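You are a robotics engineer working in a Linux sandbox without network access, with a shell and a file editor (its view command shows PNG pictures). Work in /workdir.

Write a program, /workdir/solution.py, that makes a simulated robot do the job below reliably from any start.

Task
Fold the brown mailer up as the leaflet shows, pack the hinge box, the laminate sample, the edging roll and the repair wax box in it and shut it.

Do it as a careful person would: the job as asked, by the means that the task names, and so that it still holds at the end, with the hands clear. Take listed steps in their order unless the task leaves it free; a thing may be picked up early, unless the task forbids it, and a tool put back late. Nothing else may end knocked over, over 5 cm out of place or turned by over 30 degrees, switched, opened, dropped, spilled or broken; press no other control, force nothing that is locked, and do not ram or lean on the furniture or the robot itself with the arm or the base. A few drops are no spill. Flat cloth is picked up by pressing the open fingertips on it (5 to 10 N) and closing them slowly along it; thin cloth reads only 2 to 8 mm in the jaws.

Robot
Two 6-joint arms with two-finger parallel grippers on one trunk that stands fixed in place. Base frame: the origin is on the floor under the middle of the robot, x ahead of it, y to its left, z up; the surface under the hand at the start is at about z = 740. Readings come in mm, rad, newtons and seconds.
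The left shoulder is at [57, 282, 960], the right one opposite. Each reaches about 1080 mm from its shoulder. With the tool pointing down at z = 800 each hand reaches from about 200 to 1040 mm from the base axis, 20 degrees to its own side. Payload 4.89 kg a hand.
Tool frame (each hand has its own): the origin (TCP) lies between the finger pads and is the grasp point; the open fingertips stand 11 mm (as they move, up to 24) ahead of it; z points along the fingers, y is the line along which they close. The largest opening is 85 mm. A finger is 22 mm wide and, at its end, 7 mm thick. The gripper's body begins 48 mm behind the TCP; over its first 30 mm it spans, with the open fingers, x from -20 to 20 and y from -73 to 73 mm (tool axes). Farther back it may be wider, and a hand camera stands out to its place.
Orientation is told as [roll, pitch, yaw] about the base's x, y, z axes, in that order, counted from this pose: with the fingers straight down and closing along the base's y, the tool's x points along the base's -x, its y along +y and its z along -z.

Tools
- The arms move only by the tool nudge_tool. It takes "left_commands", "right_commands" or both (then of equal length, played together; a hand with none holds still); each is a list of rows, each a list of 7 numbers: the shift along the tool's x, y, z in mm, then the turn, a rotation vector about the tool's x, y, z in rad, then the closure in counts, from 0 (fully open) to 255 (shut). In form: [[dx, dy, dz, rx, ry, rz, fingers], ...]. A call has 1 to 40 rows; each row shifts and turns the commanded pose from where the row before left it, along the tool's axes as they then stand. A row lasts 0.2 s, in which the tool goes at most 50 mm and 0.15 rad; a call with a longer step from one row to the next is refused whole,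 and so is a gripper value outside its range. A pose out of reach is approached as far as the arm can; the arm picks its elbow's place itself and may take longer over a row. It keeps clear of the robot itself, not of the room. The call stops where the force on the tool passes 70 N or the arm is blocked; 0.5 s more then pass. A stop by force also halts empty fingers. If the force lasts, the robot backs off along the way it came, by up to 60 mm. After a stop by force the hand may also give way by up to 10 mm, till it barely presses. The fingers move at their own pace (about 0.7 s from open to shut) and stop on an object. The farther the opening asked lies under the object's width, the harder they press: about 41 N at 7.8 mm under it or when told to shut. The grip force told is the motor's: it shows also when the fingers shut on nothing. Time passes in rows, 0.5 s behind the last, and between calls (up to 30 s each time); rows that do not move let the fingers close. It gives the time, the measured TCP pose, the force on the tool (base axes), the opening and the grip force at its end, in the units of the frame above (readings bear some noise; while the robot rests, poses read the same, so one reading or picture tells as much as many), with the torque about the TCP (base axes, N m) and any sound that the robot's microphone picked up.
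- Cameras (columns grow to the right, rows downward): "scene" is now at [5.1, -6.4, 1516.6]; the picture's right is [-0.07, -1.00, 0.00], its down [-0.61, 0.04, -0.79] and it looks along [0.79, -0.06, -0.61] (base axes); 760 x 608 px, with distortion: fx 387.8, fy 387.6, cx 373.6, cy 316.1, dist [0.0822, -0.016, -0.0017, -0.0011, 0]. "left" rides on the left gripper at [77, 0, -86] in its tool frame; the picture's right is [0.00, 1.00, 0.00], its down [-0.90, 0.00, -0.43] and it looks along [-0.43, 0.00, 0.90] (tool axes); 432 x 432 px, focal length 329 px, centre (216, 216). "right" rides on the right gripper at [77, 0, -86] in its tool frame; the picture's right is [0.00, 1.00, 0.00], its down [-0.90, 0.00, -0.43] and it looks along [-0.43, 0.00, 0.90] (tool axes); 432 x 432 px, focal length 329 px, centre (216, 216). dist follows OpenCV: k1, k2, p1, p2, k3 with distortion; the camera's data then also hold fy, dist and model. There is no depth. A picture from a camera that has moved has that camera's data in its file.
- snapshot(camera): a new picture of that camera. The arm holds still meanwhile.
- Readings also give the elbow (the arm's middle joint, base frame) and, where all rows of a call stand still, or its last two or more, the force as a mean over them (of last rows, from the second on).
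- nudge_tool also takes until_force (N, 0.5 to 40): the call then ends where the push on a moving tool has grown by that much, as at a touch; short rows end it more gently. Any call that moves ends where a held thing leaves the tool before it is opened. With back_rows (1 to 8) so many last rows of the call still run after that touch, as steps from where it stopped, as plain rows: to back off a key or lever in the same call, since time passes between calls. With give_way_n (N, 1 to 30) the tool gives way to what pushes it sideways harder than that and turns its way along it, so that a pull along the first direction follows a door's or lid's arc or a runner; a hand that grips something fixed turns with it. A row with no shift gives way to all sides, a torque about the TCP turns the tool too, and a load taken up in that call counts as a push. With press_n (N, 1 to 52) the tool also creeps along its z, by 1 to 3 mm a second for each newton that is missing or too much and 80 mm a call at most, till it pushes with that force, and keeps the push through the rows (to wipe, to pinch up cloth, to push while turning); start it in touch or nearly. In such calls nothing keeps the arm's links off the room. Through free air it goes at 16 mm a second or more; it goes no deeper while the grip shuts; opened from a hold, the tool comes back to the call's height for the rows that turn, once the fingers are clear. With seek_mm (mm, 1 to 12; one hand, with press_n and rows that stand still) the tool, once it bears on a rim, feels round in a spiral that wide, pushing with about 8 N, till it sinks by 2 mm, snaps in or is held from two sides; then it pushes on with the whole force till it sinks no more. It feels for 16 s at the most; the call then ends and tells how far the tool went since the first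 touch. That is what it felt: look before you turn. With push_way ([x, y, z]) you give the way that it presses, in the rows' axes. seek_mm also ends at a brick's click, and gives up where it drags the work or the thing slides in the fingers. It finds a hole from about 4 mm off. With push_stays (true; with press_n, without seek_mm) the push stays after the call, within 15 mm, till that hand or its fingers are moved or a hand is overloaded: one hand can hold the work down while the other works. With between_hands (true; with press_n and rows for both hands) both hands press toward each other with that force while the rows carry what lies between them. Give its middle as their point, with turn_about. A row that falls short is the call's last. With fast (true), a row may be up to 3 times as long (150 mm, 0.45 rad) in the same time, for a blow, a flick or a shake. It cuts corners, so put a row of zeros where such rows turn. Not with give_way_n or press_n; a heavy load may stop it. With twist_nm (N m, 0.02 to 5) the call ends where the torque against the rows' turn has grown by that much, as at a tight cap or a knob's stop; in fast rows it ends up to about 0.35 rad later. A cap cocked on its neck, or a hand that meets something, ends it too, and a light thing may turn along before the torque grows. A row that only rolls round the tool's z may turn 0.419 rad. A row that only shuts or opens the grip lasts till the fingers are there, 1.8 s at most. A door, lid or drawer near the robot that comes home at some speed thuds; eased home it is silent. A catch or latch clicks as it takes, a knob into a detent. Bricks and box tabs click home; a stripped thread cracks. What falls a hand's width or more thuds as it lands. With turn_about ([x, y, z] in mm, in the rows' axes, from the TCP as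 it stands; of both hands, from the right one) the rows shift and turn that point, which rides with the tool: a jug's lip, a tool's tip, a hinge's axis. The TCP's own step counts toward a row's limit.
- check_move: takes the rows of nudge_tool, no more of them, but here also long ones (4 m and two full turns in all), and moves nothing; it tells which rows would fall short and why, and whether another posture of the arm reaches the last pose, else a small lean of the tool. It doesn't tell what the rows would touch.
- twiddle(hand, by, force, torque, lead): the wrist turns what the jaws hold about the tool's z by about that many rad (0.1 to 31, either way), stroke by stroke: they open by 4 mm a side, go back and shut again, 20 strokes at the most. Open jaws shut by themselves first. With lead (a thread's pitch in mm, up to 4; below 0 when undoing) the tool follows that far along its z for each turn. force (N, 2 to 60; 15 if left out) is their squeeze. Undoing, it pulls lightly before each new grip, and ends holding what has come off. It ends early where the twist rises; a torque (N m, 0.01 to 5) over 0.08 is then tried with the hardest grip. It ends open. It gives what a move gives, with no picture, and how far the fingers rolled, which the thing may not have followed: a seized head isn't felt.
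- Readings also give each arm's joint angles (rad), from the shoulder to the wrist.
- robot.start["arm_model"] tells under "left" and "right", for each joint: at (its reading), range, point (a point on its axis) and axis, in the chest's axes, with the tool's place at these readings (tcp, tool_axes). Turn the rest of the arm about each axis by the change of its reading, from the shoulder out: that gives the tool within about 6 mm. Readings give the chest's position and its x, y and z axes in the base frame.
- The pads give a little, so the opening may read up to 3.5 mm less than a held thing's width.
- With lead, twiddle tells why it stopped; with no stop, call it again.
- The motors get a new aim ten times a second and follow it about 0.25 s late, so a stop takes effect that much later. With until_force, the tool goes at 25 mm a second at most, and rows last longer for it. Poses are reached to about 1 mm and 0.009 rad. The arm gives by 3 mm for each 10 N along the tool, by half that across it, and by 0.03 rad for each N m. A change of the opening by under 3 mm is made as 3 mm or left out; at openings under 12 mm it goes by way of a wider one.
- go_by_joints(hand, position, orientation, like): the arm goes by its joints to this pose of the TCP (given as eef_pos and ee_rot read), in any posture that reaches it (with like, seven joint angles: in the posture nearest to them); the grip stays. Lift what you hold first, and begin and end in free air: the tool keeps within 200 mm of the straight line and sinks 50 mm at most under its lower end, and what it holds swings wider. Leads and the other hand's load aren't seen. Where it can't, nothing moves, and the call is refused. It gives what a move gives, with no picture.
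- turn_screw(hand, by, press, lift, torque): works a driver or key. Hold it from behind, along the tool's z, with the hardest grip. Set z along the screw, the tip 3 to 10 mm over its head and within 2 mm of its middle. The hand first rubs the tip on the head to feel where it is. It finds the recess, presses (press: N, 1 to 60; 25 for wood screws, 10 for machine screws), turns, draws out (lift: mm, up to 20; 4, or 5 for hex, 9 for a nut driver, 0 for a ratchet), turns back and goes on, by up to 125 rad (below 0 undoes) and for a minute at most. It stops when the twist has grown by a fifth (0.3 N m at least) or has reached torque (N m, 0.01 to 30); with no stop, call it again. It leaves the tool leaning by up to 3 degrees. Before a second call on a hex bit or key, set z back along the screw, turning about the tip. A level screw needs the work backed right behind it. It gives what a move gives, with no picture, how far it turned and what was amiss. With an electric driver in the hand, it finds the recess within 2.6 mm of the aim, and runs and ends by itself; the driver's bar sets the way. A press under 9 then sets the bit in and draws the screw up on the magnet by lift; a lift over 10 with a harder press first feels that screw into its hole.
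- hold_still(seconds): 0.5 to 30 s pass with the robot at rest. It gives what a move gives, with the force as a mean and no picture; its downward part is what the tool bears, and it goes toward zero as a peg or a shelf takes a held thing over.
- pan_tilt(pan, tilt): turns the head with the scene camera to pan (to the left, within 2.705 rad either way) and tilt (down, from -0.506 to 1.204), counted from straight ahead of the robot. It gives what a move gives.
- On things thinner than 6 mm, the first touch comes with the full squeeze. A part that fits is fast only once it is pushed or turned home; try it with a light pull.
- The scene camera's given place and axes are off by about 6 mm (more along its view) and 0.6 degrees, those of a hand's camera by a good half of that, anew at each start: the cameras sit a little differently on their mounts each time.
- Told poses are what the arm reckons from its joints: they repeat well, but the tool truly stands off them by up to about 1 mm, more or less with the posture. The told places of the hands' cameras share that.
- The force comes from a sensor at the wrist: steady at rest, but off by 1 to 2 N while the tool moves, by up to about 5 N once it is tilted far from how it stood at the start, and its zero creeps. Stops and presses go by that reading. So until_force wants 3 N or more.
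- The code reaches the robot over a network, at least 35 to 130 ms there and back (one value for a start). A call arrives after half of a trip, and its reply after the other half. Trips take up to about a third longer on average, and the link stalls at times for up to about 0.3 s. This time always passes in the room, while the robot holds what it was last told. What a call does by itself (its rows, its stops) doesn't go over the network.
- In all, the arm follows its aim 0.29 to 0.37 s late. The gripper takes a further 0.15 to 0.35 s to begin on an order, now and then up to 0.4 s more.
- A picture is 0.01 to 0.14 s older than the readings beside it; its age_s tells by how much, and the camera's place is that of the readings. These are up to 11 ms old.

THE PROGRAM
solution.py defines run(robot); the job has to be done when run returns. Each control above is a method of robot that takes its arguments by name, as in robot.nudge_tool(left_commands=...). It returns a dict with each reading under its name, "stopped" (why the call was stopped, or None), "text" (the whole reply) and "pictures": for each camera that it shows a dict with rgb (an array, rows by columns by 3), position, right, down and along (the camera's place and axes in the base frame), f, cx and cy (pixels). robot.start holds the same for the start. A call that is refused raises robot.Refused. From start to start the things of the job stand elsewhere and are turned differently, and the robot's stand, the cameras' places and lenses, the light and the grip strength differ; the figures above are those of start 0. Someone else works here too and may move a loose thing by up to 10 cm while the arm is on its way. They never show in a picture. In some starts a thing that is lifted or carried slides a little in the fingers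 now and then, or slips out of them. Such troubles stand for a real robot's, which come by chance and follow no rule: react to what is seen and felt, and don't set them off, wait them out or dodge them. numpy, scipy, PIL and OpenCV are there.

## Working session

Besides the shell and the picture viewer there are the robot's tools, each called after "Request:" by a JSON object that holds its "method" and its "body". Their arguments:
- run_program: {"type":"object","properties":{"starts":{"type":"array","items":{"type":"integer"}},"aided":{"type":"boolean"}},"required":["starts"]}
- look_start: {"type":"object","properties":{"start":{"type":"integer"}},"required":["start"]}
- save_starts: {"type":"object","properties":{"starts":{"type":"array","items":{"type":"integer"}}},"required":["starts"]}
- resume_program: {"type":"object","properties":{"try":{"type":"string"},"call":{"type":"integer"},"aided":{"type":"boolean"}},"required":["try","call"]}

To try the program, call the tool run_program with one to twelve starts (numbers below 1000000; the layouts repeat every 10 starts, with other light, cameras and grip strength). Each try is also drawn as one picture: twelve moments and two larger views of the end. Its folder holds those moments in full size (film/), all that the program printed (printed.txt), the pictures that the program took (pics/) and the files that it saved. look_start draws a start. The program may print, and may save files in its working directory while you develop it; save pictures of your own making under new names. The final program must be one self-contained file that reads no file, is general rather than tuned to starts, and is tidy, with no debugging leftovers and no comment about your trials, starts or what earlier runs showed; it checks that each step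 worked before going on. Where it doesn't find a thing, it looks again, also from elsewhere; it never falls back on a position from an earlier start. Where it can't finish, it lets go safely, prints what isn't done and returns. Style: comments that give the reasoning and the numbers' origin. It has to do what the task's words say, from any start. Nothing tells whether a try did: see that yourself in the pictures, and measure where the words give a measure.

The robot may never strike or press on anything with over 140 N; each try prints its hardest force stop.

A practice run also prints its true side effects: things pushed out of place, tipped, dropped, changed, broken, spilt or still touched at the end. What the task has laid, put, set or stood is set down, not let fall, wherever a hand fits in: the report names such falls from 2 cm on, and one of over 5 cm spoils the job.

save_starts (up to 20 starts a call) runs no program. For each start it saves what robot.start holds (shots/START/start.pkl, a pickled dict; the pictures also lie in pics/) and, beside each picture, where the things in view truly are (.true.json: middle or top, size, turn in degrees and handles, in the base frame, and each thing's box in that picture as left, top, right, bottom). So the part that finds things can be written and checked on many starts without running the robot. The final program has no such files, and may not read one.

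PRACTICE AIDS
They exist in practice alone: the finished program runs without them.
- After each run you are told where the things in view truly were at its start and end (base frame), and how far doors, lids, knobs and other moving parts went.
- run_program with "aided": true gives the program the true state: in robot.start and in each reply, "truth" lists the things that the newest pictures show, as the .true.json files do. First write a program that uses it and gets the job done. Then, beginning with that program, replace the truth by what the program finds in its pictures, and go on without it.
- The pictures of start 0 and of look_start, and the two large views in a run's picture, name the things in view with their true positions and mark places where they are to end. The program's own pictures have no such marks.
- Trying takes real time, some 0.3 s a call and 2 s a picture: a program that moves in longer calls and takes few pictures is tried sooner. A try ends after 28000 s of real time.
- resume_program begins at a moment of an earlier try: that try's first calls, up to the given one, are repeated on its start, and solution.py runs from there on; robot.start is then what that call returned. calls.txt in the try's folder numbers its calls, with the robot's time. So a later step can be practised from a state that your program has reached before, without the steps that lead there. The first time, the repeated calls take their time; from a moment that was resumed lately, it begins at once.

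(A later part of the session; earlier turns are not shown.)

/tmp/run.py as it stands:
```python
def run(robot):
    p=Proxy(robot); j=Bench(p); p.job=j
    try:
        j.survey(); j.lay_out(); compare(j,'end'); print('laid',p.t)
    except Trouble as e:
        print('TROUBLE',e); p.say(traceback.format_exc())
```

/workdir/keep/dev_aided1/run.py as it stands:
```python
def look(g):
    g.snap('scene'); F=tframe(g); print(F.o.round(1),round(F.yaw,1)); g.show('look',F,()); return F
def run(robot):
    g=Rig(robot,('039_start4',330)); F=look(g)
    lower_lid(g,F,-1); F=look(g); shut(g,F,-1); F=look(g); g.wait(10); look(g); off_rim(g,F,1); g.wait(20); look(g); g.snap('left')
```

```bash
cd /workdir && cat dev/hooks.py dev/run.py dev/resume.py mk; cat dev/off.py
```

```text
# ================= DEV HOOKS
import pickle, sys, traceback, os
PIV={'back wall':(0,64),'front wall':(0,-64),'left outer wall':(-103.4,0),'right outer wall':(103.4,0)}
FLAT={'left back ear':(-100,96.5),'right back ear':(100,96.5),'left front ear':(-100,-96.3),'right front ear':(100,-96.3),'left inner wall':(-173.1,0),'right inner wall':(173.1,0),'left wall top':(-166.3,0),'right wall top':(166.3,0),'lid':(0,127),'tuck flap':(0,251.7),'left lid wing':(-92.2,188),'right lid wing':(92.2,188)}
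TN={'back wall':'back','front wall':'front','tuck flap':'flap'}
for _s in ('left','right'): TN.update({_s+' outer wall':_s+' outer',_s+' wall top':_s+' top',_s+' inner wall':_s+' inner',_s+' lid wing':_s+' wing'})
def tframe(T):
    if 'brown mailer' not in T: return None
    m=T['brown mailer']; A=[(0,0)];B=[m['centre'][:2]]
    for n,t in T.items():
        if n in PIV: A.append(PIV[n]);B.append(t['pivot'][:2])
        elif n in FLAT and t['pivot'][2]<743 and t['centre'][2]<743: A.append(FLAT[n]);B.append(t['pivot'][:2])
    A=np.array(A,float);B=np.array(B,float)
    if len(A)<3: return Frame(m['centre'][0],m['centre'][1],m['yaw'])
    a=A-A.mean(0);b=B-B.mean(0); y=math.degrees(math.atan2((a[:,0]*b[:,1]-a[:,1]*b[:,0]).sum(),(a*b).sum()))
    o=B.mean(0)-rot(W,y)[:2,:2]@A.mean(0)
    return Frame(o[0],o[1],y)
def abbr(n): return ''.join(w[0] for w in n.split())
class Proxy:
    def __init__(s,r): s.r=r; s.start=r.start; s.Refused=r.Refused; s.n=0; s.job=None; s.T={}; s.f=open('log.txt','w'); s.t=0
    def say(s,*a): print(*a,file=s.f,flush=True)
    def __getattr__(s,name):
        def call(**k):
            r=getattr(s.r,name)(**k); s.n+=1
            if r.get('truth'): s.T={t['name'].replace('brown mailer ',''):t for t in r['truth']}
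            fr=[f for f in traceback.extract_stack()[:-1] if f.name not in('play','both','move','lift','wait','view','reaches','<listcomp>','<lambda>','<dictcomp>','<genexpr>')][-1]
            o=f'{s.n} {fr.name}:{fr.lineno}'
            if name in('nudge_tool','hold_still'):
                s.t=r['t']; F=s.job.frame if 'x' in s.job.state else ROOM
                for h in ('left','right'):
                    R=Rotation.from_euler('xyz',r[h+'_ee_rot']).as_matrix()@TOOL_DOWN; g=r[h+'_finger_gap']
                    if h+'_commands' in k or np.linalg.norm(r[h+'_wrist_force'])>4: o+=f" {h[0].upper()}{np.round(F.local(r[h+'_eef_pos']+R@tips(g))).astype(int).tolist()}F{np.round(F.R.T@r[h+'_wrist_force']).astype(int).tolist()}"+(f"g{g:.0f}/{r[h+'_grip_force']:.0f}" if 1<g<84 else '')
                m=s.T.get('brown mailer')
                if m: o+=f" | {np.round(F.local(m['centre'])).astype(int).tolist()}y{wrap(m['yaw']-F.yaw):.0f}"+(f"t{m['tilt']}" if m['tilt'] else '')
                o+=' '+' '.join(f"{abbr(n)}={t['now']:.0f}" for n,t in sorted(s.T.items()) if 'now' in t and abs(t['now'])>1.6)
                ex=[l[:110] for l in r['text'].split('\n') if not l.startswith(('t:','left_','right_','chest','head','left joints allow','right joints allow','stops so far'))]
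                if ex: o+=' TEXT '+str(ex)
                s.say(o.replace(', ',','))
            elif name=='check_move': s.say(o,'check',r['text'][:100])
            return r
        return call
def compare(job,tag):
    p=job.robot; F=tframe(p.T); o=f'{p.n} t={p.t:.0f} ## {tag}'
    if F and 'x' in job.state: o+=f" frame err {np.round(F.local(job.frame.o)[:2],1).tolist()} {wrap(job.frame.yaw-F.yaw):.1f} at {np.round(job.workplace.local(F.o)[:2],1).tolist()} {wrap(F.yaw+90):.1f}"
    for n,t in sorted(p.T.items()):
        if 'now' in t and (abs(t['now'])>2 or abs(job.state.get(TN.get(n,n),0))>2): o+=f" {abbr(n)}={job.state.get(TN.get(n,n),0):.0f}/{t['now']:.0f}"
    p.say(o)
def item_say(job,it,tag):
    p=job.robot; t=p.T.get(it.name) if it else None
    if it is None: p.say(p.n,'##',tag,'None')
    elif t: p.say(p.n,'##',tag,it.name[:5],np.round(job.frame.local(t['centre'])).astype(int).tolist(),'err',np.round(it.xy-t['centre'][:2],1).tolist(),0 if it.round else round(wrap(it.frame.yaw-t['yaw'],180),1),'tilt',t['tilt'],'misfit',round(it.misfit,1),it.size if it.size!=ITEMS[it.name][1] else '')
    else: p.say(p.n,'##',tag,it.name[:5],np.round(job.frame.local(it.frame.o)).astype(int).tolist(),round(wrap(it.frame.yaw+90,180)),'misfit',round(it.misfit,1))
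def wrapm(cls,name,after):
    if not hasattr(cls,name): return
    f=getattr(cls,name)
    def g(self,*a,**k):
        r=f(self,*a,**k); after(self,r,a); return r
    setattr(cls,name,g)
for _n in ('locate_blank','calibrate'): wrapm(Bench,_n,lambda j,r,a,_n=_n:compare(j,_n+f' table {np.round(j.table,1).tolist()}'))
wrapm(Bench,'spot',lambda j,r,a:len(a)>2 and item_say(j,r,'spot '+a[0][:5]))
wrapm(Bench,'survey',lambda j,r,a:[item_say(j,i,'survey') for i in j.items.values()])
wrapm(Bench,'plan_way',lambda j,r,a:j.robot.say('## way',[np.round(w).tolist() for w in r]))
def _saveview(j,v,a):
    p=j.robot; pickle.dump((v.camera,v.picture,j.arms.last and {k:x for k,x in j.arms.last.items() if k not in('pictures','truth')},dict(j.state),j.grey,j.table,p.T),open(f'v{p.n:03d}.pkl','wb'))
wrapm(Bench,'view',_saveview)
_track=track
def track(views,state,angles,slack):
    r=_track(views,state,angles,slack); AG.append(r[1]); return r
AG=[]
def _look(j,r,a): compare(j,f'look {AG}'); AG.clear()
wrapm(Tray,'look',_look)
RESUME=[]
NAMES='survey lay back hold front rbe rfe swap lbe lfe square lroll swap2 wingb rroll p1 p2 p3 p4 rwing lwing flap lower shut'.split()
PATCH={}
exec(open('/workdir/dev/resume.py').read())
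def pick(p):
    def t_of(r,n):
        for l in open(f'/workdir/runs/{r}/calls.txt'):
            if l.split()[0]==str(n): return float(l.split()[1])
        return 1e9
    c=[(pickle.load(open(f'/workdir/runs/{r}/s_{s}.pkl','rb')),r,s) for r,s in RESUME]
    return min(c,key=lambda d:abs(t_of(d[1],d[0].get('call',d[0]['n']))-p.start['t']))
def run(robot):
    p=Proxy(robot); first=0; d=None
    if RESUME and p.start.get('t',9)>1:
        extra='left_eef_pos' not in p.start
        if extra: p.start=robot.hold_still(seconds=0.5)
        d,r,s=pick(p); d['n']+=extra; print('resumed',r,s)
    j=Job(p); p.job=j
    if d:
        j.__dict__.update(d['job']); j.arms.aim=d['aim']; p.n=d['n']; first=NAMES.index(s); j.items={k:Item(k,*v) for k,v in d['items'].items()}
    stop=PATCH.get((r,s),lambda j:None)(j) if d else None
    try:
        for i,(name,(_,f)) in list(enumerate(zip(NAMES,j.steps())))[first:]:
            pickle.dump({'job':{k:v for k,v in j.__dict__.items() if k not in('robot','arms','items') and not callable(v)},'items':{k:(v.size,*v.xy,v.frame.yaw) for k,v in j.items.items()},'aim':j.arms.aim,'n':p.n,'i':i},open(f's_{name}.pkl','wb'))
            p.say('#### step',name,'after call',p.n)
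            if name==stop: break
            f()
        print('done',p.t)
    except Trouble as e:
        print('TROUBLE',name,e); p.say(traceback.format_exc()); j.let_go()
RESUME=[]
#!/bin/sh
cd /workdir
if [ "$1" = final ]; then cat src/*.py final_run.py > solution.py; else cat src/*.py dev/hooks.py dev/run.py | sed "s#^exec(open('/workdir/dev/resume.py').read())#@@#" | sed -e '/^@@/{r dev/resume.py' -e 'd}' > solution.py; fi
python3 -m py_compile solution.py
import glob,pickle,os
exec(''.join(open(f).read() for f in sorted(glob.glob('/workdir/src/*.py'))))
_h=open('/workdir/dev/hooks.py').read(); exec(_h[:_h.index('class Proxy')])
def lv(f):
    cam,pic,last,state,grey,table,T=pickle.load(open(f,'rb'))
    v=View(cam,pic,last[cam+'_finger_gap'] if cam!='scene' else 0).balance(grey[cam]); v.last=last
    return v,state,table,T
def tstate(state,T):
    F=tframe(T); s=dict(state)
    if F: s.update(x=F.x,y=F.y,yaw=F.yaw)
    s.update({TN.get(n,n):t['now'] for n,t in T.items() if 'now' in t}); return s
def overlay(v,state,k=1):
    im=cv2.resize(v.picture['rgb'][...,::-1],None,fx=k,fy=k,interpolation=cv2.INTER_CUBIC); fr=cv2.resize(v.free,None,fx=k,fy=k)
    im[fr<.5]=(im[fr<.5]*0.6+(0,0,70)).astype(np.uint8)
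    nm,pt,o=MAILER.silhouette(v,state)
    if len(nm):
        px=MAILER.pixels(v,state,nm,pt,o); off,g=find_edges(v,card_colour(v),px,o,3)
        for p,a in zip(px,g): cv2.circle(im,tuple(np.round((p+.5)*k-.5).astype(int)),1,(0,255,0) if a else (255,0,255),-1)
    return im
def tile(ims,n):
    h=max(i.shape[0] for i in ims); w=max(i.shape[1] for i in ims); ims=[np.pad(i,((0,h-i.shape[0]),(0,w-i.shape[1]),(0,0))) for i in ims]
    while len(ims)%n: ims.append(0*ims[0])
    cv2.imwrite('/tmp/s.png',np.vstack([np.hstack(ims[k:k+n]) for k in range(0,len(ims),n)]))
```

```bash
cd /workdir && grep -n "step lroll" -A 24 runs/055_start20/log.txt | cut -c1-330; for n in 22 23 25 26 27 28; do echo == $n; grep -E "lower:|click" runs/055_start$n/log.txt | grep -v shut | cut -c1-60,60-300 | sed -E 's/ bw=.*(liw=[0-9-]+).*(low=[0-9-]+) (lwt=[0-9-]+)/ \1 \2 \3/' | cut -c1-200 | head -12; done
```

```text
134:#### step lroll after call 146
135-147 roll_side:1249 L[-152,-99,-28]F[1,0,-1] R[21,14,3]F[3,-4,40] | [0,-1,1]y-0 bw=92 fw=92 lfe=88 l=-20 rbe=86 rfe=88
136-148 roll_side:1250 L[-152,-59,-28]F[2,0,-2] R[21,14,3]F[3,-4,40] | [0,-1,1]y-0 bw=92 fw=92 lfe=88 l=-20 rbe=86 rfe=88
137-149 roll_side:1251 L[-123,-60,44]F[1,0,0] R[21,14,3]F[3,-3,40] | [0,0,1]y-0 bw=92 fw=92 lbe=89 lfe=89 low=81 rbe=86 rfe=88
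138-150 roll_side:1253 L[-141,-21,112]F[0,0,1] R[21,14,3]F[2,-2,39] | [0,0,1]y-0 bw=92 fw=92 lfe=89 liw=4 low=76 lwt=4 rbe=86 rfe=88
139-151 roll_side:1256 L[-142,-21,115]F[0,0,1]g55/0 R[21,14,3]F[3,-3,40] | [0,0,1]y-0 bw=92 fw=92 lfe=90 liw=4 low=88 lwt=5 rbe=86 rfe=88
140-154 t=276 ## look [213] frame err [0.6, -0.3] 0.2 at [-4.4, -4.9] 0.3 bw=92/92 fw=92/92 lfe=90/90 liw=5/4 low=87/88 lwt=5/5 rbe=88/86 rfe=90/88
141-155 roll_side:1260 L[-86,-21,66]F[-1,-1,4]g56/0 R[21,15,3]F[3,-3,39] | [0,0,1]y-1 bw=92 fw=92 lbe=90 lfe=90 liw=27 low=90 lwt=66 rbe=86 rfe=88
142-156 roll_side:1262 L[-98,-8,16]F[-1,-1,2]g14/2 R[21,15,3]F[3,-2,39] | [0,0,1]y-1 bw=91 fw=91 lbe=90 lfe=90 liw=105 low=90 lwt=69 rbe=86 rfe=88
143-157 lower:1273 L[-98,8,21]F[-1,-3,0]g14/3 R[21,15,3]F[3,-2,39] | [0,0,1]y-1 bw=91 fw=91 lbe=90 lfe=90 liw=108 low=90 lwt=66 rbe=86 rfe=88
144-158 lower:1273 L[-101,9,21]F[0,-1,0]g10/3 R[21,15,3]F[3,-2,40] | [0,0,1]y-1 bw=91 fw=91 lbe=90 lfe=90 liw=113 low=90 lwt=67 rbe=86 rfe=88
145-159 lower:1273 L[-100,8,14]F[-5,-5,38]g10/4 R[21,15,3]F[3,-1,38] | [0,0,1]y-1 bw=91 fw=91 lbe=90 lfe=90 liw=110 low=90 lwt=69 rbe=86 rfe=88
146-160 lower:1273 L[-99,8,13]F[-10,-3,38]g14/0 R[21,15,3]F[2,-1,38] | [0,0,1]y-1 bw=91 fw=91 lbe=90 lfe=90 liw=108 low=90 lwt=70 rbe=86 rfe=88
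147-161 lower:1273 L[-98,9,21]F[1,0,-1]g15/0 R[21,15,3]F[3,-2,39] | [0,0,1]y-1 bw=91 fw=91 lbe=90 lfe=90 liw=110 low=90 lwt=69 rbe=86 rfe=88
148-162 lower:1273 L[-101,8,21]F[0,-2,0]g9/13 R[21,15,3]F[3,-2,39] | [0,0,1]y-1 bw=91 fw=91 lbe=90 lfe=90 liw=114 low=90 lwt=66 rbe=86 rfe=88
149-163 lower:1273 L[-101,9,15]F[-3,-3,39]g10/12 R[21,15,3]F[3,0,38] | [0,0,1]y-1 bw=91 fw=91 lbe=90 lfe=90 liw=112 low=90 lwt=68 rbe=86 rfe=88
150-164 lower:1273 L[-99,8,13]F[-12,-5,38]g15/0 R[21,15,3]F[3,-1,38] | [0,0,1]y-1 bw=91 fw=91 lbe=90 lfe=90 liw=110 low=90 lwt=69 rbe=86 rfe=88
151-165 lower:1273 L[-98,9,21]F[2,0,-3]g15/2 R[21,15,3]F[3,-2,40] | [0,0,1]y-1 bw=91 fw=91 lbe=90 lfe=90 liw=108 low=90 lwt=66 rbe=86 rfe=88
152-166 lower:1273 L[-100,9,21]F[1,-1,0]g10/2 R[21,15,4]F[1,-1,4] | [0,1,1]y-1 bw=91 fw=91 lbe=90 lfe=90 liw=115 low=90 lwt=65 rbe=86 rfe=88 TEXT ['stopped in row 3 (left hand): the held thing left the tool; the commanded pose is now the measured one']
153-167 lower:1273 R[21,15,3]F[6,5,36] | [0,1,1]y-1 bw=91 fw=91 lbe=90 lfe=90 liw=114 low=90 lwt=65 rbe=86 rfe=88
154-168 lower:1273 L[-100,8,22]F[1,0,-2]g10/2 R[21,15,3]F[5,5,36] | [0,1,1]y-1 bw=91 fw=91 lbe=90 lfe=90 liw=115 low=90 lwt=65 rbe=86 rfe=88
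155-169 lower:1273 L[-100,7,14]F[-4,-5,36]g10/4 R[21,15,3]F[5,6,34] | [0,1,1]y-1 bw=91 fw=91 lbe=90 lfe=90 liw=111 low=90 lwt=68 rbe=86 rfe=88
156-170 lower:1273 L[-99,6,13]F[-9,-3,35]g15/0 R[21,15,3]F[5,6,35] | [0,1,1]y-1 bw=91 fw=91 lbe=90 lfe=90 liw=110 low=90 lwt=69 rbe=86 rfe=88
157-171 lower:1273 L[-98,7,22]F[1,1,-2]g15/2 R[21,15,3]F[6,5,35] | [0,1,1]y-1 bw=91 fw=91 lbe=90 lfe=90 liw=109 low=90 lwt=64 rbe=86 rfe=88
158-172 lower:1273 L[-100,7,22]F[-1,0,-1]g9/15 R[21,15,3]F[5,4,36] | [0,1,1]y-1 bw=91 fw=91 lbe=90 lfe=90 liw=116 low=90 lwt=64 rbe=86 rfe=88
== 22
167 lower:1273 L[-98,7,22]F[-3,-2,-3]g16/2 R[22,15,3]F[4,9,32] | [-1,-1,1]y-0 liw=104 low=90 lwt=69 l=-20 rbe=88 rfe=87
168 lower:1273 L[-101,8,22]F[-2,0,-1]g10/3 R[22,15,3]F[4,9,33] | [-1,-1,1]y-0 liw=111 low=90 lwt=68 l=-20 rbe=88 rfe=87
169 lower:1273 L[-101,8,12]F[0,-1,4]g10/3 R[23,15,3]F[2,-1,5] | [-1,0,1]y-0 liw=91 low=90 lwt=89 l=-20 rbe=88 rfe=87 TEXT ['heard: click,click','stopped in row 6 (left hand): the held thing left the t
170 lower:1273 R[23,15,3]F[7,7,33] | [-1,0,1]y-0 liw=91 low=90 lwt=89 l=-20 rbe=88 rfe=87
171 lower:1273 L[-101,8,12]F[0,-1,6]g10/3 R[23,16,3]F[2,-1,5] | [-1,0,1]y-0 liw=89 low=90 lwt=91 l=-20 rbe=88 rfe=87 TEXT ['stopped in row 4 (left hand): the held thing left the tool; the commanded po
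172 lower:1273 L[-101,8,12]F[-1,0,5]g10/3 R[23,16,3]F[7,9,33] | [-1,0,1]y-0 liw=89 low=90 lwt=91 l=-20 rbe=88 rfe=87
173 lower:1273 L[-101,9,12]F[0,-2,7]g10/2 R[23,16,3]F[1,-1,6] | [0,1,1]y-0 liw=88 low=90 lwt=92 l=-20 rbe=88 rfe=87 TEXT ['stopped in row 4 (left hand): the held thing left the tool; the commanded pos
174 lower:1273 L[-101,9,12]F[0,-1,6]g10/2 R[23,16,3]F[7,10,32] | [0,1,1]y-0 liw=88 low=90 lwt=92 l=-20 rbe=88 rfe=87
175 lower:1273 L[-100,9,11]F[-1,3,36]g10/3 R[23,16,3]F[6,11,31] | [0,1,1]y-0 liw=88 low=90 lwt=93 l=-20 rbe=88 rfe=87
176 lower:1273 L[-99,8,11]F[-7,-1,37]g16/0 R[23,16,3]F[7,11,31] | [0,1,1]y-0 liw=86 low=90 lwt=94 l=-20 rbe=88 rfe=87
177 lower:1273 L[-98,8,10]F[-5,1,43]g16/0 R[23,16,3]F[6,11,31] | [0,1,1]y-0 liw=86 low=90 lwt=94 l=-20 rbe=88 rfe=87
178 lower:1273 L[-101,8,13]F[1,0,-5]g10/10 R[23,16,3]F[7,7,33] | [-1,0,1]y-0 liw=87 low=90 lwt=93 l=-20 rbe=88 rfe=87
== 23
160 lower:1273 L[-99,9,20]F[2,0,-1]g15/1 R[23,16,3]F[1,0,38] | [0,1,1]y-0 liw=107 low=90 lwt=68 rbe=88 rfe=88
161 lower:1273 L[-100,9,19]F[2,-1,-2]g9/4 R[23,16,3]F[1,0,39] | [0,1,1]y-0 liw=112 low=90 lwt=68 rbe=88 rfe=88
162 lower:1273 L[-101,10,13]F[0,-2,32]g10/4 R[23,16,3]F[1,2,38] | [0,1,1]y-0 liw=91 low=90 lwt=89 rbe=88 rfe=88 TEXT ['heard: click,click']
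163 lower:1273 L[-99,8,12]F[-5,-5,32]g15/0 R[23,16,3]F[1,2,37] | [0,1,1]y-0 liw=87 low=90 lwt=93 rbe=88 rfe=88
164 lower:1273 L[-99,8,11]F[-5,-5,39]g15/0 R[23,16,3]F[1,2,37] | [0,1,1]y-0 liw=86 low=90 lwt=94 rbe=88 rfe=88
165 lower:1273 L[-101,10,13]F[3,3,1]g10/4 R[23,16,3]F[1,0,39] | [0,1,1]y-0 liw=88 low=90 lwt=93 rbe=88 rfe=88
193 lower:1273 L[-22,13,4]F[2,5,32] R[99,8,20]F[-5,-4,1]g14/4 | [1,1,1]y2 liw=88 low=90 lwt=92 l=-27 rbe=90 rfe=90 riw=104 rlw=-4 row=90 rwt=71
194 lower:1273 L[-22,13,4]F[2,5,32] R[101,9,20]F[-6,-2,1]g10/5 | [1,1,1]y2 liw=88 low=90 lwt=92 l=-27 rbe=90 rfe=90 riw=106 rlw=-4 row=90 rwt=74
195 lower:1273 L[-22,13,4]F[2,6,31] R[101,9,12]F[-4,-5,36]g10/6 | [1,1,1]y2 liw=88 low=90 lwt=92 l=-27 rbe=90 rfe=90 riw=86 rlw=-4 row=90 rwt=94 TEXT ['heard: click,click']
196 lower:1273 L[-22,13,4]F[2,6,31] R[100,8,11]F[1,-7,37]g15/0 | [1,1,1]y2 liw=88 low=90 lwt=92 l=-27 rbe=90 rfe=90 riw=86 rlw=-4 row=90 rwt=94
197 lower:1273 L[-22,13,4]F[2,7,31] R[100,8,11]F[3,-8,45]g15/0 | [1,1,1]y2 liw=88 low=90 lwt=92 l=-27 rbe=90 rfe=90 riw=86 rlw=-4 row=90 rwt=94
198 lower:1273 L[-22,13,4]F[1,4,33] R[101,9,13]F[-5,-2,-1]g10/19 | [1,1,1]y2 liw=88 low=90 lwt=92 l=-27 rbe=90 rfe=90 riw=87 rlw=-4 row=90 rwt=94
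== 25
166 lower:1273 L[-98,6,22]F[-3,-2,0]g15/2 R[25,14,4]F[8,2,36] | [-1,2,1]y0 liw=106 low=90 lwt=67 l=-20 rbe=85 rfe=87
167 lower:1273 L[-101,6,22]F[-4,-1,1]g10/3 R[25,14,4]F[8,2,36] | [-1,2,1]y0 liw=113 low=90 lwt=67 l=-20 rbe=85 rfe=87
168 lower:1273 L[-101,7,15]F[0,-1,4]g9/4 R[25,15,4]F[1,-3,7] | [-1,3,1]y0 liw=112 low=90 lwt=67 l=-20 rbe=85 rfe=87 TEXT ['stopped in row 5 (left hand): the held thing left the tool; the commanded pos
169 lower:1273 L[-101,7,15]F[0,3,3]g9/2 R[25,15,4]F[8,3,37] | [-1,3,1]y0 liw=112 low=90 lwt=67 l=-20 rbe=85 rfe=87
170 lower:1273 L[-101,7,13]F[-6,-3,40]g10/4 R[25,15,4]F[8,5,34] | [-1,3,1]y0 liw=110 low=90 lwt=69 l=-20 rbe=85 rfe=87
171 lower:1273 L[-100,7,13]F[-12,-2,39]g15/0 R[25,15,4]F[8,5,35] | [-1,3,1]y0 liw=108 low=90 lwt=70 l=-20 rbe=85 rfe=87
172 lower:1273 L[-98,7,22]F[0,1,0]g15/1 R[25,15,4]F[8,4,36] | [-1,3,1]y0 liw=110 low=90 lwt=69 l=-20 rbe=85 rfe=87
173 lower:1273 L[-101,8,21]F[-2,0,0]g9/7 R[25,15,4]F[8,4,36] | [-1,3,1]y0 liw=113 low=90 lwt=67 l=-20 rbe=85 rfe=87
174 lower:1273 L[-101,7,14]F[-4,-3,38]g10/8 R[25,15,4]F[8,6,35] | [-1,3,1]y0 liw=111 low=90 lwt=69 l=-20 rbe=85 rfe=87
175 lower:1273 L[-100,7,13]F[-12,-3,38]g15/0 R[25,15,4]F[8,5,35] | [-1,3,1]y0 liw=110 low=90 lwt=69 l=-20 rbe=85 rfe=87
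176 lower:1273 L[-98,8,21]F[0,2,-1]g15/1 R[25,15,4]F[7,4,36] | [-1,3,1]y0 liw=107 low=90 lwt=66 l=-20 rbe=85 rfe=87
177 lower:1273 L[-101,8,22]F[-2,1,0]g9/2 R[25,15,4]F[8,4,36] | [-1,3,1]y0 liw=114 low=90 lwt=66 l=-20 rbe=85 rfe=87
== 26
187 lower:1273 L[-98,7,23]F[-1,-2,-1]g15/1 R[24,13,3]F[8,1,35] | [0,1,1]y0 liw=105 low=90 lwt=69 rbe=86 rfe=88
188 lower:1273 L[-100,7,23]F[-2,-2,0]g9/9 R[24,13,3]F[8,1,35] | [0,1,1]y0 liw=111 low=90 lwt=69 rbe=86 rfe=88
189 lower:1273 L[-101,8,12]F[-4,-3,30]g10/9 R[24,13,3]F[7,2,34] | [0,1,1]y0 liw=95 low=90 lwt=86 l=-21 rbe=86 rfe=88 TEXT ['heard: click,click']
190 lower:1273 L[-99,7,11]F[-7,-4,29]g15/0 R[24,13,3]F[8,2,34] | [0,1,1]y0 liw=88 low=90 lwt=92 l=-21 rbe=86 rfe=88
191 lower:1273 L[-98,7,10]F[-9,-3,37]g15/0 R[24,13,3]F[7,2,34] | [0,1,1]y0 liw=86 low=90 lwt=94 l=-21 rbe=86 rfe=88
192 lower:1273 L[-101,8,14]F[-2,0,-2]g10/3 R[24,13,3]F[8,0,35] | [0,1,1]y0 liw=88 low=90 lwt=93 l=-21 rbe=86 rfe=88
220 lower:1273 L[-20,14,3]F[-2,1,29] R[98,7,21]F[4,-2,4]g16/4 | [1,2,1]y1 liw=88 low=90 lwt=92 l=-27 rbe=90 rfe=90 riw=100 row=89 rwt=73
221 lower:1273 L[-20,14,3]F[-2,2,29] R[101,8,20]F[6,-1,3]g10/4 | [1,2,1]y1 liw=88 low=90 lwt=92 l=-27 rbe=90 rfe=90 riw=102 row=90 rwt=78
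222 lower:1273 L[-20,14,3]F[-1,3,28] R[100,8,12]F[10,-3,39]g10/4 | [1,2,1]y1 liw=88 low=90 lwt=92 l=-27 rbe=90 rfe=90 riw=86 row=90 rwt=94 TEXT ['heard: click,click']
223 lower:1273 L[-20,14,3]F[-1,3,27] R[99,7,11]F[13,-6,37]g14/0 | [1,2,1]y1 liw=88 low=90 lwt=92 l=-27 rbe=90 rfe=90 riw=86 row=90 rwt=94
224 lower:1273 L[-20,14,3]F[-2,3,28] R[99,7,10]F[12,-5,44]g14/0 | [1,2,1]y1 liw=88 low=90 lwt=92 l=-27 rbe=90 rfe=90 riw=86 row=90 rwt=94
225 lower:1273 L[-20,14,3]F[-2,1,29] R[101,8,13]F[7,0,0]g10/4 | [1,2,1]y1 liw=88 low=90 lwt=92 l=-27 rbe=90 rfe=90 riw=86 row=90 rwt=94
== 27
136 lower:1273 L[-98,8,20]F[3,-1,0]g14/2 R[23,12,3]F[1,-2,38] | [0,-1,1]y-0 liw=103 low=90 lwt=71 l=-20 rbe=87 rfe=88
137 lower:1273 L[-100,8,21]F[4,-1,0]g10/18 R[23,12,3]F[1,-2,38] | [0,-1,1]y-0 liw=111 low=90 lwt=69 l=-20 rbe=87 rfe=88
138 lower:1273 L[-100,9,14]F[0,-6,38]g10/19 R[23,12,3]F[0,0,36] | [0,-1,1]y-0 liw=96 low=90 lwt=85 l=-20 rbe=87 rfe=88 TEXT ['heard: click,click']
139 lower:1273 L[-99,7,11]F[-7,-6,36]g14/0 R[23,12,3]F[1,0,36] | [0,-1,1]y-0 liw=86 low=90 lwt=94 l=-20 rbe=87 rfe=88
140 lower:1273 L[-99,7,11]F[-4,-5,42]g14/0 R[23,12,3]F[1,1,36] | [0,-1,1]y-0 liw=86 low=90 lwt=94 l=-20 rbe=87 rfe=88
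141 lower:1273 L[-100,9,13]F[3,1,-2]g10/5 R[23,12,3]F[1,-2,38] | [0,-1,1]y-0 liw=87 low=90 lwt=93 l=-20 rbe=87 rfe=88
169 lower:1273 L[-23,15,3]F[0,3,35] R[98,7,19]F[-5,-5,3]g16/4 | [0,2,1]y1 liw=87 low=90 lwt=92 rbe=90 rfe=90 riw=100 row=89 rwt=73
170 lower:1273 L[-23,15,3]F[0,3,35] R[101,8,19]F[-5,-4,3]g10/4 | [0,2,1]y1 liw=87 low=90 lwt=92 rbe=90 rfe=90 riw=105 row=90 rwt=75
171 lower:1273 L[-23,14,3]F[0,5,34] R[101,8,12]F[-3,-4,41]g10/5 | [0,2,1]y1 liw=87 low=90 lwt=92 rbe=90 rfe=90 riw=86 row=90 rwt=95 TEXT ['heard: click,click']
172 lower:1273 L[-23,14,3]F[0,5,34] R[100,7,11]F[4,-5,42]g15/0 | [0,2,1]y1 liw=87 low=90 lwt=92 rbe=90 rfe=90 riw=86 row=90 rwt=94
173 lower:1273 L[-23,14,3]F[0,5,33] R[100,7,11]F[2,-6,50]g15/0 | [0,2,1]y1 liw=87 low=90 lwt=92 rbe=90 rfe=90 riw=86 row=90 rwt=94
174 lower:1273 L[-23,14,3]F[0,3,35] R[101,9,13]F[-7,1,5]g10/17 | [0,2,1]y1 liw=87 low=90 lwt=92 rbe=90 rfe=90 riw=86 row=90 rwt=94
== 28
244 lower:1273 L[-101,7,20]F[0,-3,1]g14/1 R[26,13,3]F[0,-1,38] | [0,-1,1]y-0 liw=108 low=90 lwt=70 l=-19 rfe=88
245 lower:1273 L[-101,8,19]F[8,-1,0]g9/4 R[26,13,3]F[0,-1,38] | [0,0,1]y-0 liw=111 low=90 lwt=69 l=-19 rfe=88
246 lower:1273 L[-100,7,12]F[4,-6,38]g10/4 R[26,13,3]F[0,1,37] | [0,0,1]y-0 liw=90 low=90 lwt=90 l=-19 rfe=88 TEXT ['heard: click,click']
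247 lower:1273 L[-99,6,11]F[-3,-7,36]g15/0 R[26,13,3]F[0,1,37] | [0,0,1]y-0 liw=87 low=90 lwt=93 l=-19 rfe=88
248 lower:1273 L[-99,6,11]F[-3,-9,44]g15/0 R[26,13,3]F[0,1,36] | [0,0,1]y-0 liw=86 low=90 lwt=94 l=-19 rfe=88
249 lower:1273 L[-101,8,13]F[6,-3,1]g9/6 R[26,13,3]F[0,-1,38] | [0,0,1]y-0 liw=87 low=90 lwt=93 l=-19 rfe=88
277 lower:1273 R[100,9,19]F[-2,0,1]g15/1 | [2,4,2]y2 liw=87 low=90 lwt=92 l=-26 rbe=90 rfe=90 riw=104 row=90 rwt=71 TEXT ['stopped in row 6 (right hand): the held thing left the tool; the commanded po
278 lower:1273 L[-24,14,3]F[-6,2,31] | [2,4,1]y2 liw=87 low=90 lwt=92 l=-26 rbe=90 rfe=90 riw=104 row=90 rwt=71
279 lower:1273 L[-24,14,3]F[-6,2,31] R[100,8,21]F[3,2,-2]g15/2 | [2,4,1]y2 liw=87 low=90 lwt=92 l=-26 rbe=90 rfe=90 riw=103 row=90 rwt=71
280 lower:1273 L[-24,14,3]F[-6,1,31] R[101,8,21]F[3,2,1]g11/7 | [2,4,1]y2 liw=87 low=90 lwt=92 l=-26 rbe=90 rfe=90 riw=109 row=90 rwt=69
281 lower:1273 L[-24,14,3]F[-6,3,30] R[102,7,12]F[6,-2,32]g10/6 | [2,4,1]y2 liw=87 low=90 lwt=92 l=-26 rbe=90 rfe=90 riw=90 row=90 rwt=91 TEXT ['heard: click,click']
282 lower:1273 L[-24,14,3]F[-6,3,30] R[101,6,11]F[12,-3,34]g15/0 | [2,4,1]y2 liw=87 low=90 lwt=92 l=-26 rbe=90 rfe=90 riw=86 row=90 rwt=94
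```

```bash
cd /workdir && cat src/b_see.py | sed -n 1,243p
```

```text
# ---------------------------------------------------------------- seeing
# Each camera has its own colour cast, so colours are taken relative to the grey table top.
# "Warmth" is log(red / blue): 0 for the table, 0.42 for the card, 0.2 for the floor.

CARD_WARMTH = 0.42
TABLE_SIZE = (600, 1200)


class View:
    """A picture with its camera. `state` holds the corrections to the camera's told place."""

    def __init__(self, camera, picture, gap=85):
        self.camera, self.picture = camera, picture
        self.rgb = cv2.GaussianBlur(picture['rgb'].astype(np.float32), (0, 0), 0.7) + 4
        self.height, self.width = self.rgb.shape[:2]
        self.free = np.ones((self.height, self.width), np.float32)
        if camera != 'scene':
            # The hand's own fingers fill the foot of its picture: the sides when they are open,
            # the middle when they are shut.
            self.free[254:] = 0
            if gap > 80:
                self.free[:400, 116:316] = 1
            elif gap < 3:
                self.free[:320, :166] = self.free[:320, 266:] = 1

    def balance(self, grey):
        self.rgb = self.rgb / np.float32(grey)
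        log = np.log(self.rgb)
        self.warm, self.red = log[..., 0] - log[..., 2], log[..., 0] - log[..., 1]
        # Exposure changes from picture to picture, so lightness counts from its bright parts.
        self.light = log.mean(2) - np.percentile(log.mean(2)[self.free > 0], 85)
        return self

    def place(self, state):
        told = np.stack([self.picture[k] for k in ('right', 'down', 'along')], 1)
        c = np.array([state.get((self.camera, i), 0.0) for i in range(6)])
        return self.picture['position'] + told @ c[:3], told @ rot(c[3:], 1)

    def project(self, points, state):
        eye, axes = self.place(state)
        d, c = (np.asarray(points, float) - eye) @ axes, self.picture
        x, y = (np.clip(d[..., i] / np.maximum(d[..., 2], 10), -3, 3) for i in (0, 1))
        if 'dist' in c:
            k1, k2, p1, p2 = c['dist'][:4]
            r = np.minimum(x * x + y * y, 3)
            k = 1 + k1 * r + k2 * r * r
            x, y = (x * k + 2 * p1 * x * y + p2 * (r + 2 * x * x),
                    y * k + 2 * p2 * x * y + p1 * (r + 2 * y * y))
        return np.stack([c['f'] * x + c['cx'], c.get('fy', c['f']) * y + c['cy']], -1) - 0.5


def sample(image, pixels):
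    pixels = np.float32(pixels)
    flat = pixels.ndim == 2
    pixels = pixels[None] if flat else pixels
    out = cv2.remap(image, pixels[..., 0], pixels[..., 1], cv2.INTER_LINEAR)
    return out[0] if flat else out


def grid(xs, ys, z=TABLE_Z):
    x, y = np.meshgrid(xs, ys, indexing='ij')
    return np.stack([x, y, np.full(x.shape, z)], -1)


def table_grey(view):
    """Colour of the table: the middle of the less warm part of what lies before the robot."""
    pixels = view.project(grid(np.arange(680, 950, 6), np.arange(-480, 480, 6)), {})
    rgb = sample(view.rgb, pixels)[sample(view.free, pixels) > 0.99]
    rgb = rgb[rgb.sum(1) > 0.6 * np.median(rgb.sum(1))]
    warm = np.log(rgb[:, 0] / rgb[:, 2])
    return np.median(rgb[warm < np.percentile(warm, 15) + 0.15], 0)


def box_frame(state):
    return Frame(state['x'], state['y'], state['yaw'])


def panel_places(state):
    """Rotation and shift that take each panel from the flat blank to the room."""
    frame = box_frame(state)
    places = {'base': (frame.R, frame.o)}
    for name, (parent, crease, axis, _) in PANELS.items():
        if parent:
            Q, c = rot(axis, state.get(name, 0.0)), np.array([*crease, 1.5])
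            R, t = places[parent]
            places[name] = R @ Q, R @ (c - Q @ c) + t
    return places


def draw_prism(mask, low, high):
    low, high = (np.round(p * 16).astype(np.int32) for p in (low, high))
    for face in (low, high):
        cv2.fillPoly(mask, [face], 1, shift=4)
    for side in np.stack([low, np.roll(low, 1, 0), np.roll(high, 1, 0), high], 1):
        cv2.fillConvexPoly(mask, side, 1, shift=4)


class Shape:
    """Flat outlines with a thickness, each placed by places(state); `colour` maps a view to
    1 where it shows the shape's colour and 0 where it shows the table."""

    def __init__(self, outlines, thickness, places, colour):
        self.thickness, self.places, self.colour = thickness, places, colour
        self.corners, self.rims = {}, {}
        for name, outline in outlines.items():
            corners = np.array([(u, v, 0.0) for u, v in outline])
            rim = []
            for a, b in zip(corners, np.roll(corners, -1, 0)):
                n = max(1, round(norm(b - a) / 5))
                rim += [(a + (b - a) * (i + 0.5) / n, (b - a) / norm(b - a)) for i in range(n)]
            self.corners[name], self.rims[name] = corners, np.array(rim)

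    def mask(self, view, state):
        mask = np.zeros((view.height, view.width), np.float32)
        for name, (R, t) in self.places(state).items():
            draw_prism(mask, *(view.project((self.corners[name] + w * W) @ R.T + t, state)
                               for w in (0, self.thickness)))
        return mask

    def silhouette(self, view, state):
        """Points of the shape on its outline in the picture, with the outward direction there."""
        mask = self.mask(view, state)
        names, points, outward = [], [], []
        for name, (R, t) in self.places(state).items():
            rim, along = self.rims[name][:, 0], self.rims[name][:, 1]
            low, high, ahead = (view.project((rim + d) @ R.T + t, state)
                                for d in (0, self.thickness * W, along))
            across = (ahead - low)[:, ::-1] * (1, -1)
            across /= np.linalg.norm(across, axis=1, keepdims=True) + 1e-9
            for n in (across, -across):
                upper = (((high - low) * n).sum(1) > 0)[:, None]
                pixel = np.where(upper, high, low)
                keep = sample(view.free, pixel) > 0.99
                for step in (2, 5):
                    keep &= sample(mask, pixel + step * n) < 0.3
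                names += [name] * int(keep.sum())
                points.append((rim + upper * self.thickness * W)[keep])
                outward.append(n[keep])
        return np.array(names), np.vstack(points), np.vstack(outward)

    def pixels(self, view, state, names, points, outward):
        world = np.zeros_like(points)
        for name, (R, t) in self.places(state).items():
            own = names == name
            world[own] = points[own] @ R.T + t
        return view.project(world, state) + state.get((view.camera, 'blur'), 0.0) * outward


def card_colour(view):
    return np.clip(view.warm / CARD_WARMTH, 0, 1)


MAILER = Shape({name: panel[3] for name, panel in PANELS.items()}, 3, panel_places, card_colour)


def find_edges(view, colour, pixels, outward, reach):
    """Offset along each outward direction at which the colour gives way to bare table."""
    steps = np.arange(-reach - 4, reach + 4.1, 0.5)
    line = pixels[:, None] + outward[:, None] * steps[:, None]
    profile, light, free = (sample(image, line) for image in (colour, view.light, view.free))
    inner, outer = (cv2.filter2D(profile, -1, np.float32([k]) / 5)
                    for k in ([1] * 5 + [0] * 6, [0] * 6 + [1] * 5))
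    drop = inner - outer
    rows = np.arange(len(pixels))
    best = 8 + np.argmax((drop - 0.25 * np.abs(steps) / reach)[:, 8:-8], 1)
    near = best[:, None] + np.arange(-5, 6)
    slope = np.maximum(profile[rows[:, None], near - 1] - profile[rows[:, None], near + 1], 0) ** 2
    offset = (slope * steps[near]).sum(1) / (slope.sum(1) + 1e-9)
    # The black grippers are colourless too, but far darker than the table in any shadow.
    good = ((drop[rows, best] > 0.45) & (profile[rows, best + 7] < 0.35)
            & (light[rows, best + 7] > -1.3)
            & (np.minimum(free[rows, best - 8], free[rows, best + 8]) > 0.99))
    return offset, good


def fit(shape, views, state, spread, reaches=(12, 6, 3, 3)):
    """Moves the entries of state named in spread (their uncertainties) until the shape's outline
    lies on the edges in the views. Returns the new state and the number of points that agree."""
    keys, sigma = list(spread), np.array(list(spread.values()), float)
    state = {**{k: 0.0 for k in keys}, **state}
    start = np.array([state[k] for k in keys], float)
    colours, agree = [shape.colour(view) for view in views], 0
    for reach in reaches:
        rows, misses = [], []
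        for view, colour in zip(views, colours):
            names, points, outward = shape.silhouette(view, state)
            if not len(names):
                continue
            pixels = shape.pixels(view, state, names, points, outward)
            offset, good = find_edges(view, colour, pixels, outward, reach)
            names, points, outward, pixels = names[good], points[good], outward[good], pixels[good]
            moved = [shape.pixels(view, {**state, k: state[k] + 0.05}, names, points, outward)
                     for k in keys]
            rows.append(np.stack([((m - pixels) * outward).sum(1) / 0.05 for m in moved], 1))
            misses.append(offset[good])
        if not rows:
            return state, 0
        J, miss = np.vstack(rows), np.concatenate(misses)
        now, step = np.array([state[k] for k in keys]), np.zeros(len(keys))
        # Neighbouring points share their errors, so a point counts as good to 2 pixels only.
        for scale in np.geomspace(reach, max(0.7, reach / 6), 6):
            weight = 0.25 / (1 + ((miss - J @ step) / scale) ** 2) ** 2
            step = np.linalg.solve(J.T @ (J * weight[:, None]) + np.diag(sigma ** -2),
                                   J.T @ (weight * miss) + (start - now) / sigma ** 2)
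        state = {**state, **dict(zip(keys, now + step))}
        agree = int((np.abs(miss - J @ step) < 1.5).sum())
    return state, agree


def search_state(views, state, ranges):
    """Tries each entry of state over its range (low, high, step) and keeps the value at which the
    mailer covers most card and least else. The arms, black and blue, count for neither."""
    evidence = []
    for view in views:
        # Log(red / green) is over 0.15 for the card and under 0.11 for the brownish floor.
        card = np.clip((view.red - 0.125) / 0.04, -1, 1)
        evidence.append(card * view.free * ((view.light > -1) | (card > 0)) * (view.warm > -0.2))

    def score(trial):
        return sum(float((MAILER.mask(v, trial) * e).sum()) for v, e in zip(views, evidence))

    for key, (low, high, step) in list(ranges.items()) * min(2, len(ranges)):
        values = np.arange(low, high + step / 2, step)
        scores = np.array([score({**state, key: value}) for value in values])
        # Where card lies before card, many values do as well: then the expected one stands.
        close = values[scores > scores.max() - 60]
        state = {**state, key: float(close[np.argmin(abs(close - state.get(key, 0)))])}
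    return state


def track(views, state, angles, slack):
    """The mailer in these views, starting from its expected state. Its place may be off by about
    `slack`; each panel named in `angles` may stand anywhere in the range given."""
    if slack > 10:
        state = search_state(views, state, {key: (state[key] - d, state[key] + d, d / 12) for key, d
                                            in (('x', 100), ('y', 100), ('yaw', 30))})
    state = search_state(views, state, {key: (*span, 5) for key, span in angles.items()})
    spread = {key: 6 if key in angles else 3 if abs(state.get(key, 0)) > 5 else 1
              for key in PANELS if key != 'base'}
    return fit(MAILER, views, state, {**spread, 'x': slack, 'y': slack, 'yaw': slack / 3},
               (12, 8, 4, 3, 3))
```

```bash
cd /workdir && grep -E "lower:" runs/055_start25/log.txt | sed -E 's/ bw=[0-9]+//; s/ fw=[0-9]+//; s/ l[bf]e=[0-9]+//g; s/ r[bf]e=[0-9]+//g' | cut -c1-190 | sed -n 12,40p; for n in 29 21 24; do tail -n 12 runs/055_start$n/log.txt | cut -c1-200; done
```

```text
177 lower:1273 L[-101,8,22]F[-2,1,0]g9/2 R[25,15,4]F[8,4,36] | [-1,3,1]y0 liw=114 low=90 lwt=66 l=-20
178 lower:1273 L[-101,7,14]F[-4,-3,39]g10/4 R[25,15,4]F[7,5,34] | [-1,3,1]y0 liw=110 low=90 lwt=69 l=-20
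179 lower:1273 L[-100,6,13]F[-12,-5,39]g14/0 R[25,15,4]F[8,5,34] | [-1,3,1]y0 liw=108 low=90 lwt=70 l=-20
180 lower:1273 L[-99,7,22]F[-1,1,-1]g15/0 R[25,15,4]F[8,3,36] | [-1,3,1]y0 liw=110 low=90 lwt=69 l=-20
181 lower:1273 L[-101,8,22]F[-4,2,2]g9/25 R[25,15,4]F[8,3,36] | [-1,3,1]y0 liw=114 low=90 lwt=65 l=-20
182 lower:1273 L[-101,8,15]F[-5,-3,39]g9/16 R[25,15,4]F[7,5,34] | [-1,3,1]y0 liw=112 low=90 lwt=68 l=-20
183 lower:1273 L[-99,6,11]F[-8,-3,32]g14/0 R[25,15,4]F[7,5,35] | [-1,3,1]y0 liw=86 low=90 lwt=94 l=-20 TEXT ['heard: click,click']
184 lower:1273 L[-99,6,11]F[-8,-4,42]g14/0 R[25,15,4]F[7,5,34] | [-1,3,1]y0 liw=86 low=90 lwt=94 l=-20
185 lower:1273 L[-101,6,11]F[-3,0,-6]g10/17 R[25,15,4]F[8,3,36] | [-1,3,1]y0 liw=86 low=90 lwt=94 l=-20
213 lower:1273 L[-21,12,3]F[-1,2,29] R[97,8,21]F[-1,-3,5]g16/3 | [0,3,1]y2 liw=86 low=90 lwt=93 l=-27 riw=100 row=89 rwt=73
214 lower:1273 L[-21,12,3]F[-1,2,30] R[100,8,21]F[1,-2,3]g10/23 | [0,3,1]y2 liw=86 low=90 lwt=93 l=-27 riw=102 row=90 rwt=78
215 lower:1273 L[-21,12,3]F[-1,3,28] R[100,8,12]F[2,-2,37]g10/4 | [0,3,1]y2 liw=86 low=90 lwt=93 l=-27 riw=86 row=90 rwt=94 TEXT ['heard: click,click']
216 lower:1273 L[-21,12,3]F[-1,4,28] R[98,8,11]F[8,-4,37]g15/0 | [0,3,1]y2 liw=86 low=90 lwt=93 l=-27 riw=86 row=90 rwt=94
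217 lower:1273 L[-21,12,3]F[-2,3,29] R[98,8,11]F[7,-4,45]g15/0 | [0,3,1]y2 liw=86 low=90 lwt=93 l=-27 riw=86 row=90 rwt=94
218 lower:1273 L[-21,12,3]F[-1,2,30] R[100,8,13]F[1,-3,1]g10/18 | [0,3,1]y2 liw=86 low=90 lwt=93 l=-27 riw=86 row=90 rwt=94
    self.bring(blocking[0], covered)
    ~~~~~~~~~~^^^^^^^^^^^^^^^^^^^^^^
  File "solution.py", line 900, in bring
    raise Trouble(f'there is no free place for the {name}')
<run_path>.Trouble: there is no free place for the laminate sample

54 let_go:1677 L[-122,405,399]F[-1,1,0] | [1,0,1]y-0 
55 let_go:1678 L[-122,405,403]F[0,0,0] | [1,0,1]y-0 
56 let_go:1678 L[-122,405,408]F[-1,-1,0] | [1,0,1]y-0 
57 let_go:1677 R[-194,-170,398]F[0,0,0] | [1,0,1]y-0 
58 let_go:1678 R[-193,-170,403]F[1,0,0] | [1,0,1]y-0 
59 let_go:1678 R[-193,-170,408]F[1,0,0] | [1,0,1]y-0 
    ~~~~~~~~~^^^^^^^^^^^^
  File "solution.py", line 1778, in g
    r=f(self,*a,**k); after(self,r,a); return r
  File "solution.py", line 1073, in look
    raise Trouble('the mailer does not look as it should')
<run_path>.Trouble: the mailer does not look as it should

187 let_go:1677 L[-23,13,4]F[-2,-2,32] R[143,-20,118]F[1,1,0]g70/0 | [0,1,1]y1 bw=88 fw=91 liw=88 low=90 lwt=92 l=-26 rbe=90 rfe=90 riw=5 rlw=-4 row=90 rwt=5
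188 let_go:1678 L[-23,13,4]F[-2,-2,32] R[144,-18,120]F[1,1,0]g70/0 | [0,1,1]y1 bw=88 fw=91 liw=88 low=90 lwt=92 l=-26 rbe=90 rfe=90 riw=4 rlw=-4 row=90 rwt=5
189 let_go:1678 L[-23,13,4]F[-2,-1,32] R[144,-19,186]F[0,0,0]g70/0 | [0,1,1]y1 bw=88 fw=91 liw=88 low=90 lwt=92 l=-26 rbe=87 rfe=88 rlw=-4 row=48
190 let_go:1678 L[-24,13,7]F[1,0,0] | [0,1,1]y1 bw=88 fw=91 liw=88 low=90 lwt=92 l=-26 rbe=87 rfe=88 rlw=-4 row=48
191 let_go:1678 L[-24,13,178]F[0,0,0] | [0,1,1]y1 bw=88 liw=88 low=90 lwt=92 l=-26 rbe=87 rfe=88 rlw=-4 row=48
    ~~~~~~~~~^^^^^^^^^^^^
  File "solution.py", line 1778, in g
    r=f(self,*a,**k); after(self,r,a); return r
  File "solution.py", line 1073, in look
    raise Trouble('the mailer does not look as it should')
<run_path>.Trouble: the mailer does not look as it should

155 let_go:1677 L[-142,-21,119]F[0,0,0]g70/0 R[23,14,3]F[2,-3,36] | [0,1,1]y0 bw=89 fw=92 lfe=90 liw=5 low=90 lwt=5 l=-20 rbe=87 rfe=88
156 let_go:1678 L[-143,-21,123]F[0,0,0]g70/0 R[23,14,3]F[2,-2,35] | [0,1,1]y0 bw=89 fw=92 lfe=90 liw=4 low=90 lwt=5 l=-20 rbe=87 rfe=88
157 let_go:1678 L[-142,-22,187]F[0,0,0]g70/0 R[23,14,3]F[2,-2,35] | [0,1,1]y0 bw=89 fw=92 lbe=86 lfe=88 l=-20 rbe=87 rfe=88
158 let_go:1678 R[25,15,6]F[0,-1,1] | [1,1,1]y0 bw=89 fw=92 lbe=86 lfe=88 l=-20 rbe=87 rfe=88
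159 let_go:1678 R[25,14,177]F[0,0,1] | [1,1,1]y0 bw=89 fw=92 lbe=86 lfe=88 low=48 l=-20 rbe=87
```

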